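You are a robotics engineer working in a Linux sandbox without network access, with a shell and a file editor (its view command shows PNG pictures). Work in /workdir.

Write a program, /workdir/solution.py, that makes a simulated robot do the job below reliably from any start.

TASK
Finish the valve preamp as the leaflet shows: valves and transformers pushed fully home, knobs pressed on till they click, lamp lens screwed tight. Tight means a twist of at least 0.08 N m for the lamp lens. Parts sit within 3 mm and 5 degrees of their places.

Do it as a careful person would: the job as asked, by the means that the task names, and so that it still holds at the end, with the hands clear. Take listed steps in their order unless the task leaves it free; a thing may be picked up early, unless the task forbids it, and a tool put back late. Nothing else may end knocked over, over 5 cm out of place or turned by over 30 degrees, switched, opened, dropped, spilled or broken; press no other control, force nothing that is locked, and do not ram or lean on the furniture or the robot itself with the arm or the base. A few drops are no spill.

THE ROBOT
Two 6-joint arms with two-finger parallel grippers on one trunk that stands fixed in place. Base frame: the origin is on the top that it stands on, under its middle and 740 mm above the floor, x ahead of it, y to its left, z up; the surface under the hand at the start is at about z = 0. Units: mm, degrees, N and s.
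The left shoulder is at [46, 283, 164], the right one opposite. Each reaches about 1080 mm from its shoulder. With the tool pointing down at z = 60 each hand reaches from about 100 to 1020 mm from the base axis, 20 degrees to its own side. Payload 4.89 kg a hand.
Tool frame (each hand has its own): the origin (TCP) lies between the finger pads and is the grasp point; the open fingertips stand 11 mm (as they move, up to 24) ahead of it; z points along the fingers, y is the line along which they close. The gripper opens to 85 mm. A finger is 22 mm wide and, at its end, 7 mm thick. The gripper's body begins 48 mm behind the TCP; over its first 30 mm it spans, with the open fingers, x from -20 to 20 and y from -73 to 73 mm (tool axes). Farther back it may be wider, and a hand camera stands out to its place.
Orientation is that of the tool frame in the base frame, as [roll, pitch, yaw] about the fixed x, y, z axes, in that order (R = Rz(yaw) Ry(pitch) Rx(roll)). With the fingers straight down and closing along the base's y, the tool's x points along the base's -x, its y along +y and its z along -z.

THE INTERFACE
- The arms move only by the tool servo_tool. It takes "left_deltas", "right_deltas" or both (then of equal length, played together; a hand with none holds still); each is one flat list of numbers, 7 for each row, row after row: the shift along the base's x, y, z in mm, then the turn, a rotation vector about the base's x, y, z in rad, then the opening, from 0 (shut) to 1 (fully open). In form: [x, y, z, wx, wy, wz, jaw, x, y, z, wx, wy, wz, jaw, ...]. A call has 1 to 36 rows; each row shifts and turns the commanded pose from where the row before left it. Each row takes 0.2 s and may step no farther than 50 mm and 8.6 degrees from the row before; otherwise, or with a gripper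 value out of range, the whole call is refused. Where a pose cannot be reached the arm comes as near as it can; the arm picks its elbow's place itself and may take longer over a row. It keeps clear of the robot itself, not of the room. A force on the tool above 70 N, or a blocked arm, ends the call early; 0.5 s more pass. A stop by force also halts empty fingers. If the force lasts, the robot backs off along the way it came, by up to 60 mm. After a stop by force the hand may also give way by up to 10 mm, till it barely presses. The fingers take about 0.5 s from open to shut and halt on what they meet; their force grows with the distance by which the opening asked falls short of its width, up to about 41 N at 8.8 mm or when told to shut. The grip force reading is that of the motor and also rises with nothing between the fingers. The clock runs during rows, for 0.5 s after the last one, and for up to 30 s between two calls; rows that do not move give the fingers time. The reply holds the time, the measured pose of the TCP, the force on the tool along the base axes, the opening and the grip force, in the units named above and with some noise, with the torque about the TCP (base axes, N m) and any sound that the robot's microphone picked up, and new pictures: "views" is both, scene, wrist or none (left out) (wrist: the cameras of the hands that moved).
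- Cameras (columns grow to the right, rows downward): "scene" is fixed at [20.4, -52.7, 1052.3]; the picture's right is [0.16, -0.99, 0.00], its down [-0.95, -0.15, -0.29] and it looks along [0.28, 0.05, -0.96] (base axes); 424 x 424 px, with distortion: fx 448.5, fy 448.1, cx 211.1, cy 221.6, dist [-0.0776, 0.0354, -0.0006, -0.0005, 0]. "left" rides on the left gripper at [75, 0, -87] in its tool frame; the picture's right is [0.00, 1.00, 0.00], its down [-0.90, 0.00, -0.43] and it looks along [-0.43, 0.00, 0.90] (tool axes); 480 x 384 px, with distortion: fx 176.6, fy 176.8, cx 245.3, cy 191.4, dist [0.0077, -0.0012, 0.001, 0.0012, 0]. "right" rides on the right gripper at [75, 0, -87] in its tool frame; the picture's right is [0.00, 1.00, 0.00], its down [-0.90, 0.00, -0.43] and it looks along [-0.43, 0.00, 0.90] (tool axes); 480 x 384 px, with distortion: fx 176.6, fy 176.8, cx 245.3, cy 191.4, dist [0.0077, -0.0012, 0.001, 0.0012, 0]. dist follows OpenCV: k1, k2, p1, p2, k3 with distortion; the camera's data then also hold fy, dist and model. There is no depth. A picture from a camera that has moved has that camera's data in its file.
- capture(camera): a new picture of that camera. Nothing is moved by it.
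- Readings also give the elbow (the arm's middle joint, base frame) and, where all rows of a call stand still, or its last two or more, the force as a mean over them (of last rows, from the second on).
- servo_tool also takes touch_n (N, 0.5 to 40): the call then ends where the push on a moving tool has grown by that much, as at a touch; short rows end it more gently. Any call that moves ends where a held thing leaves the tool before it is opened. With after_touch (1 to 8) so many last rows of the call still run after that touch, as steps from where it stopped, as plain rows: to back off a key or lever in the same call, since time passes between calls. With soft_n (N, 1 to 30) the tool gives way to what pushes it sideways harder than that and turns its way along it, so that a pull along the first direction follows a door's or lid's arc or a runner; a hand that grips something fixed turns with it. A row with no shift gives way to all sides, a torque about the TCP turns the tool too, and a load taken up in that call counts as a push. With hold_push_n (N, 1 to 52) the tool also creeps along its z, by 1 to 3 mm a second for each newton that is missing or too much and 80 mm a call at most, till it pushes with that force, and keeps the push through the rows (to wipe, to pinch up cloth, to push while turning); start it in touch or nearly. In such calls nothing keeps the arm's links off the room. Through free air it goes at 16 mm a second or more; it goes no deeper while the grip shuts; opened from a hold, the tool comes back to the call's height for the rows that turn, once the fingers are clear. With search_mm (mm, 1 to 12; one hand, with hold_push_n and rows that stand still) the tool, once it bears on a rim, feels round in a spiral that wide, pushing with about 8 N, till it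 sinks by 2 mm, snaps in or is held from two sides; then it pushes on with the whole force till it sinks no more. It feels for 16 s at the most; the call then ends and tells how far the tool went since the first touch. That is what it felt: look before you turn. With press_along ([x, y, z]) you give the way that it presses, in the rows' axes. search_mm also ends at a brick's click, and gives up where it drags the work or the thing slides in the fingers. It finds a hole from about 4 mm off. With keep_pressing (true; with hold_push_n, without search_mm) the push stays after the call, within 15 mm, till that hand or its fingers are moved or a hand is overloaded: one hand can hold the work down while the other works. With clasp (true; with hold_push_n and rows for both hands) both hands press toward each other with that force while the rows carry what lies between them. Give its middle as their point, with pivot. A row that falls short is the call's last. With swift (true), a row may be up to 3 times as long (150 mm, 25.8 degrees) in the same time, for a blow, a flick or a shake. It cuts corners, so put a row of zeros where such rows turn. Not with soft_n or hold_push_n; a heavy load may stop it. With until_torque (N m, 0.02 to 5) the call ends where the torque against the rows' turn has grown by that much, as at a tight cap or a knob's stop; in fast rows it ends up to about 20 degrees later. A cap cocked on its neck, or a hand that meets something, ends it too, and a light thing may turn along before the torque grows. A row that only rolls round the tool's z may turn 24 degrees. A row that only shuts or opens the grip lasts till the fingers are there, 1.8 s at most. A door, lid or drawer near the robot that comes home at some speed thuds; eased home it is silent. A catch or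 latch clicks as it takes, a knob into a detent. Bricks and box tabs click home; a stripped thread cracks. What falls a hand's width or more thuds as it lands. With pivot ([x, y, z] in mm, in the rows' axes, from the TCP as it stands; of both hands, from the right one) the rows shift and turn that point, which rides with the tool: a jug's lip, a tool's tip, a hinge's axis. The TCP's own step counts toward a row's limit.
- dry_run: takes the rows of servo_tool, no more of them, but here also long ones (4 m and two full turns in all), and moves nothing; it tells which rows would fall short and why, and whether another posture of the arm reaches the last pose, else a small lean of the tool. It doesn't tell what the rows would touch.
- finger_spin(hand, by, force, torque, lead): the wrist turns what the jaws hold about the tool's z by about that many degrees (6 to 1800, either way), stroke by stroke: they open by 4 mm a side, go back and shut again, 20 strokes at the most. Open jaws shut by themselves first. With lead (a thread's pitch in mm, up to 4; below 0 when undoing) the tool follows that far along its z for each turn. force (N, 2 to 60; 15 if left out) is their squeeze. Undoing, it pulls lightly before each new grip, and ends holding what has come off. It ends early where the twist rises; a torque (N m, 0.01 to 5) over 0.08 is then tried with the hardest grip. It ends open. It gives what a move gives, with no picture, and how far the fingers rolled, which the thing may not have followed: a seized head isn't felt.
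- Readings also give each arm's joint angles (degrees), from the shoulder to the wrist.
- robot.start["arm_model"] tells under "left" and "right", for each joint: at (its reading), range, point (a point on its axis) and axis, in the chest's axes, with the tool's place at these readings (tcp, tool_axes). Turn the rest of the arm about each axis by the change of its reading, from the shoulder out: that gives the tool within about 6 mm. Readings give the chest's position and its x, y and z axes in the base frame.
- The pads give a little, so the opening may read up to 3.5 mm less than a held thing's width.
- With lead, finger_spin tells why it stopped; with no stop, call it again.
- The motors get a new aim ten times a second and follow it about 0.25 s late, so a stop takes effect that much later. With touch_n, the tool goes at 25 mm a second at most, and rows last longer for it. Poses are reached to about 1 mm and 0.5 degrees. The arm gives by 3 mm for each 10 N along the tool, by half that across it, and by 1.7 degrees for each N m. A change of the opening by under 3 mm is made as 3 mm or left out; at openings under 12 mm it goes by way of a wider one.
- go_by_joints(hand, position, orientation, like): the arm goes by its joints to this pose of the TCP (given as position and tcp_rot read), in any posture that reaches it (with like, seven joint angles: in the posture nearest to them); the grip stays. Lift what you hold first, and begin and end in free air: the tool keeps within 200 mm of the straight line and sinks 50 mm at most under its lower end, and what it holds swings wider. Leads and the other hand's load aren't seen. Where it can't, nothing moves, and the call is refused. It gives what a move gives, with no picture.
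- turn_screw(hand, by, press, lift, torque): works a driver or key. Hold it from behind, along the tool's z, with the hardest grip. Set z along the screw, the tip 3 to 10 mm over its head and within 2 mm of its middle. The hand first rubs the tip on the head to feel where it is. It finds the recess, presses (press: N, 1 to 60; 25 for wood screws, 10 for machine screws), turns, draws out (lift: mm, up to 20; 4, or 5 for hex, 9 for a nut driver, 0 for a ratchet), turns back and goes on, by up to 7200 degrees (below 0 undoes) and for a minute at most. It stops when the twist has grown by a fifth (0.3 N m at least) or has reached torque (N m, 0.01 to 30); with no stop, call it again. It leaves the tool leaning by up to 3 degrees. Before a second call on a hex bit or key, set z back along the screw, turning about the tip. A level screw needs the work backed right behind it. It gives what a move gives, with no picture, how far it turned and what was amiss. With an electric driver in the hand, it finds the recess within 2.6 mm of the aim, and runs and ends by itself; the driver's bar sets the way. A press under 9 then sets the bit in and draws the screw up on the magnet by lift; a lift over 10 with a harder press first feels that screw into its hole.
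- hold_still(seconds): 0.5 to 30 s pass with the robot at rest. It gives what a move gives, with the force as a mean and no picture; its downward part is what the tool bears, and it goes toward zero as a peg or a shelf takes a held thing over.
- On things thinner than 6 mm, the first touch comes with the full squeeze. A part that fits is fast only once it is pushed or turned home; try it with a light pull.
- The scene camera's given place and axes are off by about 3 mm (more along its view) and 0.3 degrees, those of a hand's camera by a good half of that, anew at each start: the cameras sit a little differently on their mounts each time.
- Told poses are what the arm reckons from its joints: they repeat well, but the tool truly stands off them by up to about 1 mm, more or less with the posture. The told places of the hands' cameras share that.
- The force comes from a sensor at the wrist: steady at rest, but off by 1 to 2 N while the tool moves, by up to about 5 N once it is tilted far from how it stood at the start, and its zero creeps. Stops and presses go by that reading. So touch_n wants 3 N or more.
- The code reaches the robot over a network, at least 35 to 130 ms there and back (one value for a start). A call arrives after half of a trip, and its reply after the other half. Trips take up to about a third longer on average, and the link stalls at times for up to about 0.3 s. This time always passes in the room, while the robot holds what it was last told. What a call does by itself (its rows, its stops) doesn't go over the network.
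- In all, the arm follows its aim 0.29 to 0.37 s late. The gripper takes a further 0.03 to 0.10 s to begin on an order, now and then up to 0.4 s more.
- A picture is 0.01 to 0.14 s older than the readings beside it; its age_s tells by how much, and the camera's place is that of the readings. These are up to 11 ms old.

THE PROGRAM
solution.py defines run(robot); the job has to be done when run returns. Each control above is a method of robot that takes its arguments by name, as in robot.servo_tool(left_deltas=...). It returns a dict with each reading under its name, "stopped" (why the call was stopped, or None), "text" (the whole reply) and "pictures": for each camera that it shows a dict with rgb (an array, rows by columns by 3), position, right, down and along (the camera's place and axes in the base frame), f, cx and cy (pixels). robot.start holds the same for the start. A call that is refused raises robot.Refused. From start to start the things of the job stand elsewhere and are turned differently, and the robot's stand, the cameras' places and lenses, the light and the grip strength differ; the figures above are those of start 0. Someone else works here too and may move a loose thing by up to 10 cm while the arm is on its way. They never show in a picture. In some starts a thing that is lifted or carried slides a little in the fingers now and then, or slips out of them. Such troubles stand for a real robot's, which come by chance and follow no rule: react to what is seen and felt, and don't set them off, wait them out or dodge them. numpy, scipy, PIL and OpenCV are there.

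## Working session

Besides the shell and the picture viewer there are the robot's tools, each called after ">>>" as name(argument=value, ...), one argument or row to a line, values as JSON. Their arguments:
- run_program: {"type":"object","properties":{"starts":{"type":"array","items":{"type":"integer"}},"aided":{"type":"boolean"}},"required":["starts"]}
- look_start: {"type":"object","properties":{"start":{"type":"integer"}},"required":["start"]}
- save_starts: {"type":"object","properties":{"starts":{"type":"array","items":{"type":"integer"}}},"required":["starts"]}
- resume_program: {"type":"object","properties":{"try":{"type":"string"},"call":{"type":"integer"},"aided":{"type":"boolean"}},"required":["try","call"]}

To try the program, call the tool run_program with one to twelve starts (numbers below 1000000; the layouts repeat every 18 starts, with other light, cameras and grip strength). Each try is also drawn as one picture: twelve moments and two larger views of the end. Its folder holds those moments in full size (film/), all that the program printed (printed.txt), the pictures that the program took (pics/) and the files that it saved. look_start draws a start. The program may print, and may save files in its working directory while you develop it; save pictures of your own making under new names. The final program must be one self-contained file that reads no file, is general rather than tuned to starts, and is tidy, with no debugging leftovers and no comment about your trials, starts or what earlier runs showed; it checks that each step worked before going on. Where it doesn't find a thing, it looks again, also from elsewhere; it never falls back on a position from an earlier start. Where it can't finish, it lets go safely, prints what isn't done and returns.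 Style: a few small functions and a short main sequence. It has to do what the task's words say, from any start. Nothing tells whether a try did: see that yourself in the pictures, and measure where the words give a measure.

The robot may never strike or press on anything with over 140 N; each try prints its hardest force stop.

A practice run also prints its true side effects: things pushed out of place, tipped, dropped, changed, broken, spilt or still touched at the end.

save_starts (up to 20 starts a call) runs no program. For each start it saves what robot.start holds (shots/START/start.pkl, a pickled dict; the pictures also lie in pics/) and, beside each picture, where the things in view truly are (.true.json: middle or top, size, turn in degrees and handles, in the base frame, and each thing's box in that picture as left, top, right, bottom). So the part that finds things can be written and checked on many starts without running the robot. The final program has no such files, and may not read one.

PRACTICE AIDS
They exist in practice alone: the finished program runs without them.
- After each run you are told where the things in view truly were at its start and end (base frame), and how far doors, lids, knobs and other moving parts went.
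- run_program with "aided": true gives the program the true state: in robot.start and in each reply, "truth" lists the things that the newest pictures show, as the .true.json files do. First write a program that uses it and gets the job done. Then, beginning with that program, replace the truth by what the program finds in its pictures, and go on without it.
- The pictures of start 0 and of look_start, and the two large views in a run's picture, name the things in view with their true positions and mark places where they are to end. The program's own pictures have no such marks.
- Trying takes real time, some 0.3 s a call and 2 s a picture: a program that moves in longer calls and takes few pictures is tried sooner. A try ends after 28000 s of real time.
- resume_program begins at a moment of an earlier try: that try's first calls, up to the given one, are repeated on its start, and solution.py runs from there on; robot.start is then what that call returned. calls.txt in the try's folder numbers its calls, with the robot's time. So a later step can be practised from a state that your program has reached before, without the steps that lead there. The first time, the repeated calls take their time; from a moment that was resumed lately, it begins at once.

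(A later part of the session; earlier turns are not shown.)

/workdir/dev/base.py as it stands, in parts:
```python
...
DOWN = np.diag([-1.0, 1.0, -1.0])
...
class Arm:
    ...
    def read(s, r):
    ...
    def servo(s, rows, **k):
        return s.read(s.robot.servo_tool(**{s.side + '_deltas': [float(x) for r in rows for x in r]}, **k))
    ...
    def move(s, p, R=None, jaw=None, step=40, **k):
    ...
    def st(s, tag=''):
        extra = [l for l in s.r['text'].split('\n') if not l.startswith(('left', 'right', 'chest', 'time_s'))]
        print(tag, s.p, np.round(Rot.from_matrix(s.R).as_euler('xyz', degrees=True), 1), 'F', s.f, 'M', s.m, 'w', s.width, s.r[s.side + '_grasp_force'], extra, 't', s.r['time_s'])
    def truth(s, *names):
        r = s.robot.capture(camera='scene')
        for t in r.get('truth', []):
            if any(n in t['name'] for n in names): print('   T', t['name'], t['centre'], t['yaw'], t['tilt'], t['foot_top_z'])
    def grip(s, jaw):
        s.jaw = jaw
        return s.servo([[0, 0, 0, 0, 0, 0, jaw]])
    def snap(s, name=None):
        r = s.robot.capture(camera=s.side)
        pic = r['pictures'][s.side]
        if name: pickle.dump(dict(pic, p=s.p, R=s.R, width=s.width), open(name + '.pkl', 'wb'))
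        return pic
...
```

View /workdir/pics/v.png

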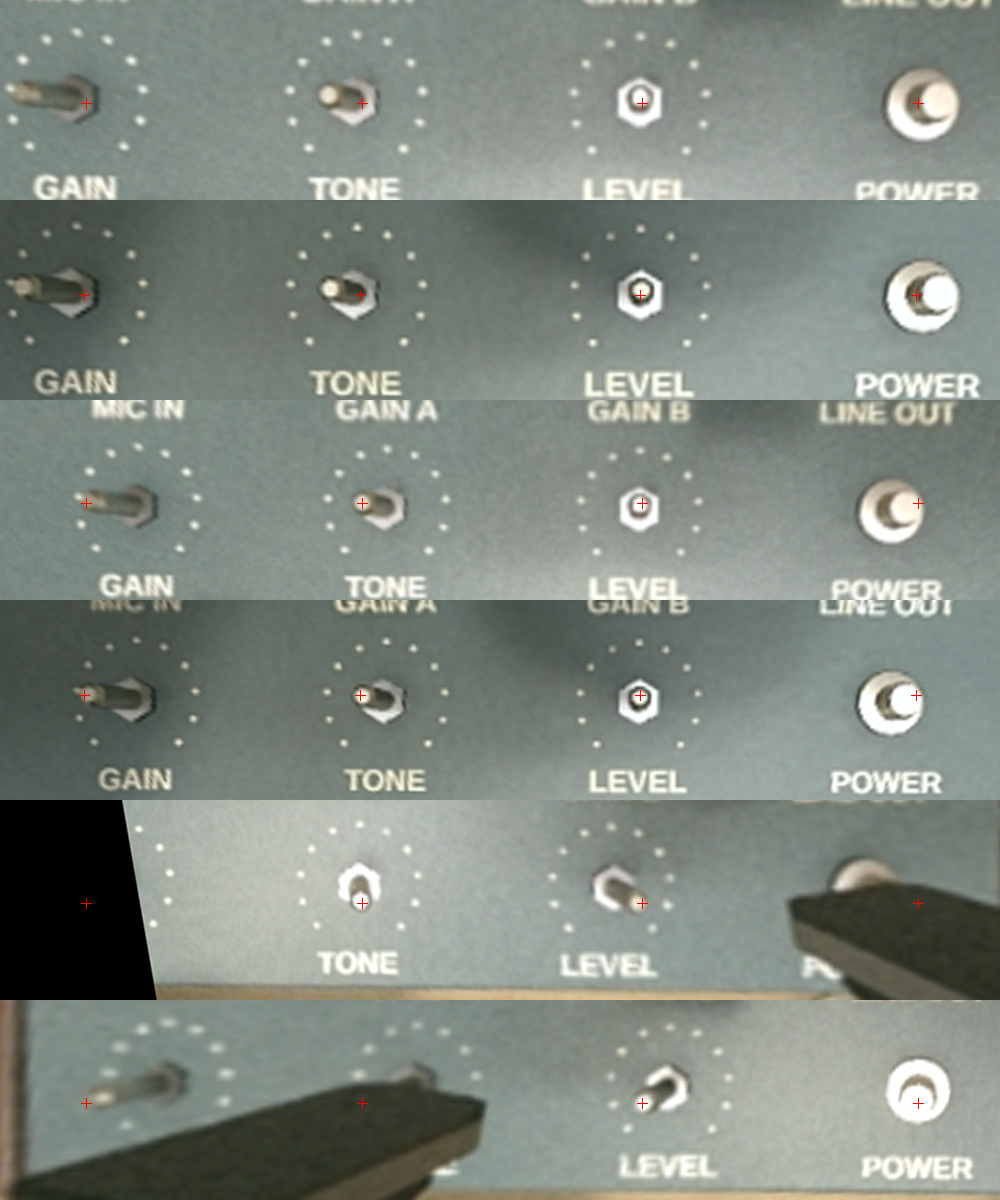

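```bash
cd /workdir; cat dev/base.py > solution.py; cat >> solution.py <<'E'

def run(robot):
    L = Arm(robot, 'left'); A = Arm(robot, 'right')
    L.move([380, 520, 330], DOWN)
    A.move([400, -100, 250], DOWN)
    A.move([223.3, 61.5, 100], DOWN, jaw=0.5); A.snap('k0')
    A.move([223.3, 61.5, 29], step=15); A.snap('k1')
    A.grip(0); A.st('grip'); A.snap('k2')
    A.move([223.3, 61.5, 110], step=15); A.truth('knob')
    x, y = 289.3, 169.5
    A.move([x, y, 110]); A.snap('k3'); A.truth('knob')
    for dx, dy in [(0, 0), (1.5, 0), (3, 0), (-1.5, 0), (-3, 0), (0, 1.5), (0, 3), (0, -1.5), (0, -3)]:
        A.move([x + dx, y + dy, 101]); A.move([x + dx, y + dy, 100])
        A.move([x + dx, y + dy, 75], step=1, touch_n=3); print(f'touch {dx} {dy}', A.p, A.f)
        A.move([A.p[0], A.p[1], 101])
    A.move([x, y, 100]); A.move([x, y, 75], step=1, touch_n=3)
    for k in range(20):
        A.servo([[0, 0, -1.5, 0, 0, 0, 0], [0] * 7, [0] * 7]); A.st(f'push {k}')
        if A.f[2] > 35 or 'heard' in A.r['text']: break
    A.grip(0.5); A.move([x, y, 130]); A.truth('knob')
    A.move([174.3, 73.5, 130]); A.move([174.3, 73.5, 70]); A.snap('l0')
    A.move([174.3, 73.5, 27], step=15); A.grip(0); A.st('grip'); A.snap('l1')
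    A.move([174.3, 73.5, 110], step=15); x, y = 289.3, 100.5
    A.move([x, y, 110]); A.snap('l2'); A.truth('lens')
    for dx, dy in [(0, 0), (1.5, 0), (3, 0), (-1.5, 0), (-3, 0), (0, 1.5), (0, 3), (0, -1.5), (0, -3)]:
        A.move([x + dx, y + dy, 97]); A.move([x + dx, y + dy, 96])
        A.move([x + dx, y + dy, 71], step=1, touch_n=3); print(f'touch {dx} {dy}', A.p, A.f)
        A.move([A.p[0], A.p[1], 97])
    A.move([x, y, 96]); A.move([x, y, 71], step=1, touch_n=3); A.st('on'); A.truth('lens')
    for k in range(8):
        A.servo([[0, 0, 0, 0, 0, -0.13, 0]] * 3 + [[0] * 7] * 2, hold_push_n=5); A.st(f'turn {k}')
    A.truth('lens'); A.snap('l3')
    for k in range(3):
        r = A.read(robot.finger_spin(hand='right', by=720, force=20, torque=0.12, lead=1.0)); A.st('spin'); A.truth('lens')
    A.move([x, y, 150], jaw=0.5); A.snap('l4'); A.truth('lens')
E
```

```text
(no output)
```

>>> run_program(
  starts=[0],
  aided=true,
)

```text
start 0: the program ran to its end; ended at 272 s after 135 calls; force stops 0; side effects: none; picture: runs/006_start0/film.png
truly, at the start (base frame, mm): tall glass valve middle [465.0, -95.0, 62.0], turned -90.0 degrees; short glass valve middle [283.0, -70.0, 19.0], turned 169.0 degrees; short glass valve middle [196.0, -70.0, 16.0], turned -170.0 degrees; transformer module middle [486.0, 76.0, 17.0], turned -110.0 degrees; metal valve middle [287.0, 5.0, 19.0], turned 118.0 degrees; metal valve middle [314.0, -207.0, 16.0], turned -160.0 degrees; transformer module middle [572.0, -221.0, 17.0], turned -176.0 degrees; control knob middle [125.0, -1.0, 10.0], turned 14.0 degrees; control knob middle [224.0, 62.0, 10.0], turned 69.0 degrees; control knob middle [57.0, -69.0, 10.0], turned 136.0 degrees;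 lamp lens middle [175.0, 74.0, 10.0], turned -156.0 degrees; leaflet middle [634.0, 90.0, 133.0], turned -90.0 degrees; preamp chassis middle [350.0, 205.0, 52.0], turned -90.0 degrees; tweeter middle [470.0, -275.0, 12.0], turned -90.0 degrees; felt block middle [470.0, -365.0, 13.0], turned -90.0 degrees; woofer middle [380.0, -275.0, 19.0], turned -90.0 degrees
truly, at the end (base frame, mm): tall glass valve middle [465.0, -95.0, 62.0], turned -90.0 degrees; short glass valve middle [283.0, -70.0, 19.0], turned 169.0 degrees; short glass valve middle [196.0, -70.0, 16.0], turned -170.0 degrees; transformer module middle [486.0, 76.0, 17.0], turned -110.0 degrees; metal valve middle [287.0, 5.0, 19.0], turned 118.0 degrees; metal valve middle [314.0, -207.0, 16.0], turned -160.0 degrees; transformer module middle [572.0, -221.0, 17.0], turned -176.0 degrees; control knob middle [125.0, -1.0, 10.0], turned 14.0 degrees; control knob middle [290.0, 170.0, 65.0], turned 69.0 degrees; control knob middle [57.0, -69.0, 10.0], turned 136.0 degrees; lamp lens middle [290.0, 101.0, 65.0], turned -167.0 degrees; preamp chassis middle [350.0, 205.0, 52.0], turned -90.0 degrees; valve rack middle [370.0, -95.0, 10.0], turned -90.0 degrees; leaflet middle [634.0, 90.0, 133.0], turned -90.0 degrees; yellow band t-shirt middle [578.0, 645.0, 35.0], its own corners (two of the hem, then the upper outer ends) [[659.0, 640.0, 2.0], [583.0, 622.0, 1.0], [562.0, 743.0, 1.0], [639.0, 572.0, 3.0]], the middle of its top edge [486.0, 698.0, 2.0], 17% lying open; port tube middle [295.0, -275.0, 18.0], turned -90.0 degrees
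]
touch 0 0 [289.4 101.1  89.5] [-0.4 -0.4 -0.9]
touch 1.5 0 [290.8 100.9  90.1] [-0.9  0.3 -0.6]
touch 3 0 [292.3 101.3  90.1] [-0.3  0.7 -0.3]
touch -1.5 0 [288.6 100.3  87. ] [ 0.   0.5 -0.2]
touch -3 0 [286.7 100.5  90.9] [0.1 0.2 0. ]
touch 0 1.5 [289.6 101.8  91. ] [0.2 0.  0.4]
touch 0 3 [289.1 104.   91. ] [-0.2 -0.3 -0.2]
touch 0 -1.5 [288.8  98.6  90.7] [0.4 0.1 0.3]
touch 0 -3 [289.   97.8  90.7] [-0.5  0.4 -0.1]
on [289.3 100.9  90.3] [179.9   0.  180. ] F [ 0.  -0.5 -0.6] M [0.03 0.11 0.  ] w 20.5 41.1 ["stopped in row 8 (right hand): the force on the tool changed by as much as was asked; the commanded pose now lies on the row's line, as far along as the tool got"] t 164.7
   T lamp lens [291.0, 102.0, 73.0] -157.0 0 [62.0, 83.0]
turn 0 [288.7 100.5  87.5] [-179.9   -0.1  157.6] F [-4.9 -2.2  5.4] M [-0.02 -0.02  0.  ] w 20.5 40.6 [] t 166.6
turn 1 [288.9 100.7  87.4] [-179.9   -0.1  135.4] F [-4.5 -1.4  5.6] M [-0.14  0.    0.02] w 20.5 40.6 [] t 168.3
turn 2 [289.1 100.9  87.3] [-179.9    0.   113. ] F [-1.3 -2.   5.1] M [0.04 0.06 0.02] w 20.5 41.3 [] t 170.0
turn 3 [289.4 100.7  87.3] [180.    0.   90.5] F [-2. -2.  5.] M [ 0.01 -0.05  0.03] w 20.5 40.7 [] t 171.8
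turn 4 [289.7 100.7  87.2] [180.    0.   68.1] F [-0.7 -1.4  5.8] M [-0.05  0.11  0.03] w 20.5 41.2 [] t 173.5
turn 5 [289.9 100.6  87.2] [180.    0.   57.2] F [-4.4  2.   3. ] M [-0.05 -0.01  0.01] w 20.5 41.4 [] t 174.6
turn 6 [289.9 100.6  87.2] [180.    0.   57.2] F [-4.5  1.8  2.7] M [-0.02 -0.02  0.03] w 20.5 40.7 [] t 175.5
turn 7 [289.9 100.6  87.2] [180.    0.   57.2] F [-4.5  1.9  2.8] M [-0.02 -0.02  0.02] w 20.5 41.3 [] t 176.5
   T lamp lens [290.0, 101.0, 69.0] 80.0 0 [59.0, 79.0]
spin [289.4 100.5  83.1] [-179.9    0.4 -122.9] F [ 0.1  0.2 -0.7] M [-0.01  0.02 -0.01] w 31.5 0.1 ['fingers rolled: 720.0', 'strokes: 6'] t 233.1
   T lamp lens [290.0, 101.0, 66.0] 80.0 0 [56.0, 76.0]
spin [289.  100.1  82.2] [-179.8    0.6 -141.5] F [ 0.2  0.5 -1. ] M [-0.07  0.04 -0.01] w 31.5 0.1 ['fingers rolled: 249.0', 'strokes: 4', 'stopped: the twist at the wrist rose to the torque asked for'] t 258.8
   T lamp lens [290.0, 101.0, 65.0] -165.0 0 [55.0, 75.0]
spin [289.  100.2  82.2] [-179.8    0.6 -144.4] F [-0.5 -0.1 -1.4] M [ 0.02 -0.07 -0.01] w 31.5 0.2 ['fingers rolled: 1.0', 'strokes: 2', 'stopped: the twist at the wrist rose to the torque asked for'] t 269.8
   T lamp lens [290.0, 101.0, 65.0] -167.0 0 [55.0, 75.0]
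   T lamp lens [290.0, 101.0, 65.0] -167.0 0 [55.0, 75.0]
```

```bash
cd /workdir; head -42 $(ls -d runs/* | tail -1)/printed.txt | cut -c1-170
```

```text
grip [223.1  61.2  29.5] [179.8   0.  180. ] F [-0.3  0.6 -0.2] M [-0.07 -0.04  0.02] w 20.9 41.2 [] t 11.2
   T control knob [125.0, -1.0, 10.0] 14.0 0 [0.0, 20.0]
   T control knob [224.0, 62.0, 91.0] 69.0 0 [80.0, 101.0]
   T control knob [57.0, -69.0, 10.0] 136.0 0 [0.0, 20.0]
   T control knob [125.0, -1.0, 10.0] 14.0 0 [0.0, 20.0]
   T control knob [290.0, 170.0, 91.0] 69.0 0 [80.0, 101.0]
   T control knob [57.0, -69.0, 10.0] 136.0 0 [0.0, 20.0]
touch 0 0 [290.  169.5  95.7] [ 0.2 -0.2 -0.3]
touch 1.5 0 [290.7 169.4  96.1] [-0.5  0.5 -0.3]
touch 3 0 [291.6 168.6  96.5] [0.  0.1 0. ]
touch -1.5 0 [287.3 169.4  96.4] [-0.1  0.6 -0.2]
touch -3 0 [286.9 170.3  96.7] [-0.4  0.7  0.2]
touch 0 1.5 [289.6 171.4  96.6] [ 0.3  0.  -0.6]
touch 0 3 [289.4 172.7  96.4] [-0.3  0.2 -1.1]
touch 0 -1.5 [289.7 168.6  95.3] [ 0.5  0.5 -0.6]
touch 0 -3 [288.8 166.7  96.6] [-0.4  0.6  0. ]
push 0 [289.1 169.5  94.1] [179.8   0.  180. ] F [-0.1  0.3 -0.8] M [-0.06 -0.01  0.02] w 20.9 40.9 [] t 74.7
push 1 [289.4 169.5  91.9] [179.8   0.  180. ] F [ 0.5 -0.4 -0.5] M [0.07 0.08 0.01] w 20.9 40.7 [] t 76.1
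push 2 [289.2 169.3  90.8] [179.8   0.  180. ] F [ 0.   0.  -0.8] M [0.   0.   0.02] w 20.9 40.6 [] t 77.4
push 3 [289.2 169.6  89.7] [179.8   0.  180. ] F [-0.1 -0.2 -0.8] M [ 0.05 -0.03  0.02] w 20.9 41.3 [] t 78.7
push 4 [289.2 169.5  87.6] [179.8   0.  180. ] F [-0.6  0.2 -0.5] M [-0.02 -0.08  0.01] w 20.9 40.7 [] t 80.0
push 5 [289.1 169.4  86.4] [179.8   0.  180. ] F [-0.2 -0.3 -0.7] M [ 0.04 -0.03  0.  ] w 20.9 41.1 [] t 81.4
push 6 [289.2 169.5  85.2] [179.8   0.  180. ] F [-0.6  0.1  1. ] M [ 0.01 -0.06  0.  ] w 20.9 41.0 [] t 82.7
push 7 [289.2 169.5  85.1] [179.8   0.  180. ] F [-1.  -1.   4.6] M [ 0.02 -0.07  0.  ] w 20.9 41.0 [] t 84.0
push 8 [289.3 169.5  85.1] [179.8   0.  180. ] F [-1.3 -1.7  6.7] M [-0.01 -0.04  0.01] w 20.9 40.8 [] t 85.3
push 9 [289.3 169.5  85. ] [179.8   0.1 180. ] F [-1.7 -2.3  9.1] M [-0.03 -0.06  0.01] w 20.9 40.5 [] t 86.7
push 10 [289.5 169.5  84.9] [179.8   0.1 180. ] F [-2.5 -3.5 13.6] M [-0.06 -0.05  0.  ] w 20.9 40.9 [] t 88.0
push 11 [289.6 169.5  84.9] [179.8   0.1 180. ] F [-2.8 -4.1 15.8] M [-0.08 -0.03  0.  ] w 20.9 41.1 [] t 89.3
push 12 [289.5 169.3  83.7] [179.9   0.1 180. ] F [-3.9 -5.9 19.4] M [-0.11  0.01 -0.02] w 20.9 40.6 ['heard: snap'] t 90.6
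   T control knob [125.0, -1.0, 10.0] 14.0 0 [0.0, 20.0]
   T control knob [290.0, 170.0, 65.0] 69.0 0 [54.0, 75.0]
   T control knob [57.0, -69.0, 10.0] 136.0 0 [0.0, 20.0]
grip [174.4  73.8  27.3] [179.9   0.1 180. ] F [-0.1  0.2 -0.7] M [-0.01 -0.01  0.03] w 20.5 41.3 [] t 100.3
   T lamp lens [291.0, 102.0, 93.0] -157.0 0 [83.0, 103.0]
touch 0 0 [289.4 101.1  89.5] [-0.4 -0.4 -0.9]
touch 1.5 0 [290.8 100.9  90.1] [-0.9  0.3 -0.6]
touch 3 0 [292.3 101.3  90.1] [-0.3  0.7 -0.3]
touch -1.5 0 [288.6 100.3  87. ] [ 0.   0.5 -0.2]
touch -3 0 [286.7 100.5  90.9] [0.1 0.2 0. ]
touch 0 1.5 [289.6 101.8  91. ] [0.2 0.  0.4]
touch 0 3 [289.1 104.   91. ] [-0.2 -0.3 -0.2]
touch 0 -1.5 [288.8  98.6  90.7] [0.4 0.1 0.3]
```

```bash
cd /workdir; cat dev/base.py > solution.py; cat >> solution.py <<'E'

def run(robot):
    L = Arm(robot, 'left'); A = Arm(robot, 'right')
    L.move([400, 520, 380], DOWN)
    pics = []; truth = {}
    for i, x in enumerate((560, 440, 310, 185)):
        for y in (-190, -10, 170)[::1 - 2 * (i % 2)]:
            r = A.move([x, y, 230], DOWN)
            r = robot.capture(camera='right')
            pics.append(dict(r['pictures']['right'], p=A.p, R=A.R, q=A.q, width=A.width))
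            for t in r['truth']: truth[t['name'], tuple(t['centre'])] = t
            if np.linalg.norm(A.p - [x, y, 230]) > 3: A.st('short')
    pickle.dump(dict(pics=pics, truth=list(truth.values())), open('survey.pkl', 'wb'))
E
```

```text
(no output)
```

>>> run_program(
  starts=[0,1,2,3,4,5],
  aided=true,
)

```text
start 0: the program ran to its end; ended at 29 s after 25 calls; force stops 0; side effects: none; picture: runs/007_start0/film.png
truly, at the start (base frame, mm): tall glass valve middle [465.0, -95.0, 62.0], turned -90.0 degrees; short glass valve middle [283.0, -70.0, 19.0], turned 169.0 degrees; short glass valve middle [196.0, -70.0, 16.0], turned -170.0 degrees; transformer module middle [486.0, 76.0, 17.0], turned -110.0 degrees; metal valve middle [287.0, 5.0, 19.0], turned 118.0 degrees; metal valve middle [314.0, -207.0, 16.0], turned -160.0 degrees; transformer module middle [572.0, -221.0, 17.0], turned -176.0 degrees; control knob middle [125.0, -1.0, 10.0], turned 14.0 degrees; control knob middle [224.0, 62.0, 10.0], turned 69.0 degrees; control knob middle [57.0, -69.0, 10.0], turned 136.0 degrees; lamp lens middle [175.0, 74.0, 10.0], turned -156.0 degrees; leaflet middle [634.0, 90.0, 133.0], turned -90.0 degrees; preamp chassis middle [350.0, 205.0, 52.0], turned -90.0 degrees; tweeter middle [470.0, -275.0, 12.0], turned -90.0 degrees; felt block middle [470.0, -365.0, 13.0], turned -90.0 degrees; woofer middle [380.0, -275.0, 19.0], turned -90.0 degrees
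truly, at the end (base frame, mm): tall glass valve middle [465.0, -95.0, 62.0], turned -90.0 degrees; short glass valve middle [283.0, -70.0, 19.0], turned 169.0 degrees; short glass valve middle [196.0, -70.0, 16.0], turned -170.0 degrees; transformer module middle [486.0, 76.0, 17.0], turned -110.0 degrees; metal valve middle [287.0, 5.0, 19.0], turned 118.0 degrees; metal valve middle [314.0, -207.0, 16.0], turned -160.0 degrees; transformer module middle [572.0, -221.0, 17.0], turned -176.0 degrees; control knob middle [125.0, -1.0, 10.0], turned 14.0 degrees; control knob middle [224.0, 62.0, 10.0], turned 69.0 degrees; control knob middle [57.0, -69.0, 10.0], turned 136.0 degrees; lamp lens middle [175.0, 74.0, 10.0], turned -156.0 degrees; port tube middle [295.0, -275.0, 18.0], turned -90.0 degrees; thumb nut middle [250.0, -345.0, 7.0], turned 90.0 degrees; woofer middle [380.0, -275.0, 19.0], turned -90.0 degrees; thumb nut middle [285.0, -390.0, 7.0], turned 90.0 degrees; valve rack middle [370.0, -95.0, 10.0], turned -90.0 degrees

start 1: the program ran to its end; ended at 27 s after 25 calls; force stops 0; side effects: none; picture: runs/007_start1/film.png
truly, at the start (base frame, mm): tall glass valve middle [465.0, 5.0, 62.0], turned -90.0 degrees; short glass valve middle [184.0, 205.0, 16.0], turned -74.0 degrees; short glass valve middle [318.0, 117.0, 16.0], turned 160.0 degrees; transformer module middle [437.0, -139.0, 18.0], turned -108.0 degrees; metal valve middle [574.0, -106.0, 16.0], turned -4.0 degrees; transformer module middle [158.0, -166.0, 17.0], turned 167.0 degrees; control knob middle [484.0, 211.0, 10.0], turned -138.0 degrees; control knob middle [272.0, 28.0, 14.0], turned -90.0 degrees; control knob middle [180.0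, -83.0, 10.0], turned 117.0 degrees; lamp lens middle [299.0, -97.0, 13.0], turned -96.0 degrees; tweeter middle [470.0, -175.0, 12.0], turned -90.0 degrees; felt block middle [470.0, -265.0, 13.0], turned -90.0 degrees; woofer middle [380.0, -175.0, 19.0], turned -90.0 degrees; leaflet middle [634.0, -400.0, 133.0], turned -90.0 degrees; leaflet middle [628.0, 183.0, 133.0], turned -92.0 degrees; crossover board middle [380.0, -265.0, 14.0], turned -90.0 degrees
truly, at the end (base frame, mm): tall glass valve middle [465.0, 5.0, 62.0], turned -90.0 degrees; short glass valve middle [184.0, 205.0, 16.0], turned -74.0 degrees; short glass valve middle [318.0, 117.0, 16.0], turned 160.0 degrees; transformer module middle [437.0, -139.0, 18.0], turned -108.0 degrees; metal valve middle [80.0, 158.0, 15.0], turned 109.0 degrees; metal valve middle [574.0, -106.0, 16.0], turned -4.0 degrees; transformer module middle [158.0, -166.0, 17.0], turned 167.0 degrees; control knob middle [484.0, 211.0, 10.0], turned -138.0 degrees; control knob middle [272.0, 28.0, 14.0], turned -90.0 degrees; control knob middle [180.0, -83.0, 10.0], turned 117.0 degrees; lamp lens middle [299.0, -97.0, 13.0], turned -96.0 degrees; port tube middle [295.0, -175.0, 18.0], turned -90.0 degrees; thumb nut middle [250.0, -245.0, 7.0], turned 90.0 degrees; thumb nut middle [285.0, -290.0, 7.0], turned 90.0 degrees; woofer middle [380.0, -175.0, 19.0], turned -90.0 degrees; crossover board middle [380.0, -265.0, 14.0], turned -90.0 degrees

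start 2: the program ran to its end; ended at 28 s after 25 calls; force stops 0; side effects: none; picture: runs/007_start2/film.png
truly, at the start (base frame, mm): tall glass valve middle [415.0, -45.0, 62.0], turned -90.0 degrees; short glass valve middle [110.0, -191.0, 16.0], turned 76.0 degrees; short glass valve middle [308.0, 76.0, 16.0], turned 72.0 degrees; transformer module middle [217.0, 76.0, 17.0], turned 112.0 degrees; metal valve middle [535.0, -162.0, 16.0], turned 14.0 degrees; metal valve middle [166.0, -192.0, 16.0], turned 41.0 degrees; transformer module middle [327.0, -165.0, 17.0], turned -98.0 degrees; control knob middle [430.0, 143.0, 10.0], turned -112.0 degrees; control knob middle [60.0, 71.0, 10.0], turned -22.0 degrees; control knob middle [434.0, 65.0, 10.0], turned 132.0 degrees; lamp lens middle [217.0, 0.0, 14.0], turned -167.0 degrees; leaflet middle [570.0, 170.0, 133.0], turned -90.0 degrees; tweeter middle [420.0, -225.0, 12.0], turned -90.0 degrees; leaflet middle [584.0, -450.0, 133.0], turned -90.0 degrees; felt block middle [420.0, -315.0, 13.0], turned -90.0 degrees; woofer middle [330.0, -225.0, 19.0], turned -90.0 degrees
truly, at the end (base frame, mm): tall glass valve middle [415.0, -45.0, 62.0], turned -90.0 degrees; short glass valve middle [110.0, -191.0, 16.0], turned 76.0 degrees; short glass valve middle [308.0, 76.0, 16.0], turned 72.0 degrees; transformer module middle [217.0, 76.0, 17.0], turned 112.0 degrees; metal valve middle [535.0, -162.0, 16.0], turned 14.0 degrees; metal valve middle [166.0, -192.0, 16.0], turned 41.0 degrees; transformer module middle [327.0, -165.0, 17.0], turned -98.0 degrees; control knob middle [430.0, 143.0, 10.0], turned -112.0 degrees; control knob middle [60.0, 71.0, 10.0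], turned -22.0 degrees; control knob middle [434.0, 65.0, 10.0], turned 132.0 degrees; lamp lens middle [217.0, 0.0, 14.0], turned -167.0 degrees; port tube middle [245.0, -225.0, 18.0], turned -90.0 degrees; thumb nut middle [200.0, -295.0, 7.0], turned 90.0 degrees; woofer middle [330.0, -225.0, 19.0], turned -90.0 degrees; thumb nut middle [235.0, -340.0, 7.0], turned 90.0 degrees; crossover board middle [330.0, -315.0, 14.0], turned -90.0 degrees

start 3: the program ran to its end; ended at 30 s after 25 calls; force stops 0; side effects: none; picture: runs/007_start3/film.png
truly, at the start (base frame, mm): tall glass valve middle [328.0, -41.0, 40.0], turned -39.0 degrees; short glass valve middle [284.0, -163.0, 19.0], turned -170.0 degrees; short glass valve middle [431.0, 27.0, 16.0], turned 74.0 degrees; transformer module middle [491.0, 40.0, 17.0], turned 106.0 degrees; metal valve middle [280.0, -23.0, 20.0], turned -171.0 degrees; metal valve middle [127.0, -78.0, 16.0], turned -95.0 degrees; transformer module middle [465.0, -155.0, 40.0], turned -90.0 degrees; control knob middle [160.0, -175.0, 10.0], turned 157.0 degrees; control knob middle [149.0, -232.0, 10.0], turned 76.0 degrees; control knob middle [616.0, -166.0, 10.0], turned -90.0 degrees; lamp lens middle [530.0, -223.0, 10.0], turned -127.0 degrees; leaflet middle [628.0, 91.0, 133.0], turned -90.0 degrees; leaflet middle [634.0, -500.0, 133.0], turned -90.0 degrees; preamp chassis middle [350.0, 205.0, 52.0], turned -90.0 degrees; felt block middle [470.0, -365.0, 13.0], turned -90.0 degrees; tweeter middle [470.0, -275.0, 12.0], turned -90.0 degrees
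truly, at the end (base frame, mm): tall glass valve middle [328.0, -41.0, 40.0], turned -39.0 degrees; short glass valve middle [284.0, -163.0, 19.0], turned -170.0 degrees; short glass valve middle [431.0, 27.0, 16.0], turned 74.0 degrees; transformer module middle [491.0, 40.0, 17.0], turned 106.0 degrees; metal valve middle [280.0, -23.0, 20.0], turned -171.0 degrees; metal valve middle [127.0, -78.0, 16.0], turned -95.0 degrees; transformer module middle [465.0, -155.0, 40.0], turned -90.0 degrees; control knob middle [160.0, -175.0, 10.0], turned 157.0 degrees; control knob middle [149.0, -232.0, 10.0], turned 76.0 degrees; control knob middle [616.0, -166.0, 10.0], turned -90.0 degrees; lamp lens middle [530.0, -223.0, 10.0], turned -127.0 degrees; port tube middle [295.0, -275.0, 18.0], turned -90.0 degrees; thumb nut middle [250.0, -345.0, 7.0], turned 90.0 degrees; woofer middle [380.0, -275.0, 19.0], turned -90.0 degrees; thumb nut middle [285.0, -390.0, 7.0], turned 90.0 degrees; valve rack middle [370.0, -95.0, 10.0], turned -90.0 degrees

start 4: the program ran to its end; ended at 28 s after 25 calls; force stops 0; side effects: none; picture: runs/007_start4/film.png
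truly, at the start (base frame, mm): tall glass valve middle [491.0, 29.0, 20.0], turned 85.0 degrees; short glass valve middle [264.0, -43.0, 19.0], turned 78.0 degrees; short glass valve middle [124.0, -16.0, 15.0], turned 90.0 degrees; transformer module middle [514.0, -110.0, 17.0], turned 91.0 degrees; metal valve middle [314.0, 29.0, 15.0], turned 107.0 degrees; metal valve middle [569.0, -213.0, 15.0], turned 1.0 degrees; transformer module middle [160.0, -183.0, 17.0], turned 143.0 degrees; control knob middle [251.0, 9.0, 13.0], turned 39.0 degrees; control knob middle [203.0, -61.0, 10.0], turned 88.0 degrees; control knob middle [136.0, 152.0, 10.0], turned 180.0 degrees; lamp lens middle [299.0, -228.0, 10.0], turned -90.0 degrees; leaflet middle [634.0, 90.0, 133.0], turned -90.0 degrees; preamp chassis middle [350.0, 205.0, 52.0], turned -90.0 degrees; leaflet middle [634.0, -500.0, 133.0], turned -90.0 degrees; felt block middle [470.0, -365.0, 13.0], turned -90.0 degrees; tweeter middle [470.0, -275.0, 12.0], turned -90.0 degrees
truly, at the end (base frame, mm): tall glass valve middle [491.0, 29.0, 20.0], turned 85.0 degrees; short glass valve middle [264.0, -43.0, 19.0], turned 78.0 degrees; short glass valve middle [124.0, -16.0, 15.0], turned 90.0 degrees; transformer module middle [514.0, -110.0, 17.0], turned 91.0 degrees; metal valve middle [314.0, 29.0, 15.0], turned 107.0 degrees; metal valve middle [569.0, -213.0, 15.0], turned 1.0 degrees; transformer module middle [160.0, -183.0, 17.0], turned 143.0 degrees; control knob middle [251.0, 9.0, 13.0], turned 39.0 degrees; control knob middle [203.0, -61.0, 10.0], turned 88.0 degrees; control knob middle [136.0, 152.0, 10.0], turned 180.0 degrees; lamp lens middle [299.0, -228.0, 10.0], turned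 -90.0 degrees; port tube middle [295.0, -275.0, 18.0], turned -90.0 degrees; thumb nut middle [250.0, -345.0, 7.0], turned 90.0 degrees; woofer middle [380.0, -275.0, 19.0], turned -90.0 degrees; thumb nut middle [285.0, -390.0, 7.0], turned 90.0 degrees; valve rack middle [370.0, -95.0, 10.0], turned -90.0 degrees

start 5: the program ran to its end; ended at 29 s after 25 calls; force stops 0; side effects: none; picture: runs/007_start5/film.png
truly, at the start (base frame, mm): tall glass valve middle [415.0, -45.0, 62.0], turned -90.0 degrees; short glass valve middle [215.0, -176.0, 16.0], turned -44.0 degrees; short glass valve middle [73.0, -78.0, 16.0], turned 164.0 degrees; transformer module middle [80.0, 90.0, 17.0], turned -153.0 degrees; metal valve middle [311.0, -169.0, 16.0], turned -84.0 degrees; metal valve middle [125.0, -179.0, 16.0], turned 55.0 degrees; transformer module middle [382.0, -166.0, 17.0], turned -174.0 degrees; control knob middle [64.0, 168.0, 10.0], turned -75.0 degrees; control knob middle [495.0, -127.0, 10.0], turned -120.0 degrees; control knob middle [225.0, 15.0, 14.0], turned -173.0 degrees; lamp lens middle [114.0, -2.0, 10.0], turned 39.0 degrees; leaflet middle [583.0, 140.0, 133.0], turned -90.0 degrees; leaflet middle [584.0, -450.0, 133.0], turned -90.0 degrees; felt block middle [420.0, -315.0, 13.0], turned -90.0 degrees; tweeter middle [420.0, -225.0, 12.0], turned -90.0 degrees; crossover board middle [330.0, -315.0, 14.0], turned -90.0 degrees
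truly, at the end (base frame, mm): tall glass valve middle [415.0, -45.0, 62.0], turned -90.0 degrees; short glass valve middle [215.0, -176.0, 16.0], turned -44.0 degrees; short glass valve middle [73.0, -78.0, 16.0], turned 164.0 degrees; transformer module middle [80.0, 90.0, 17.0], turned -153.0 degrees; metal valve middle [311.0, -169.0, 16.0], turned -84.0 degrees; metal valve middle [125.0, -179.0, 16.0], turned 55.0 degrees; transformer module middle [382.0, -166.0, 17.0], turned -174.0 degrees; control knob middle [64.0, 168.0, 10.0], turned -75.0 degrees; control knob middle [495.0, -127.0, 10.0], turned -120.0 degrees; control knob middle [225.0, 15.0, 14.0], turned -173.0 degrees; lamp lens middle [114.0, -2.0, 10.0], turned 39.0 degrees; port tube middle [245.0, -225.0, 18.0], turned -90.0 degrees; thumb nut middle [200.0, -295.0, 7.0], turned 90.0 degrees; woofer middle [330.0, -225.0, 19.0], turned -90.0 degrees; thumb nut middle [235.0, -340.0, 7.0], turned 90.0 degrees; crossover board middle [330.0, -315.0, 14.0], turned -90.0 degrees
```

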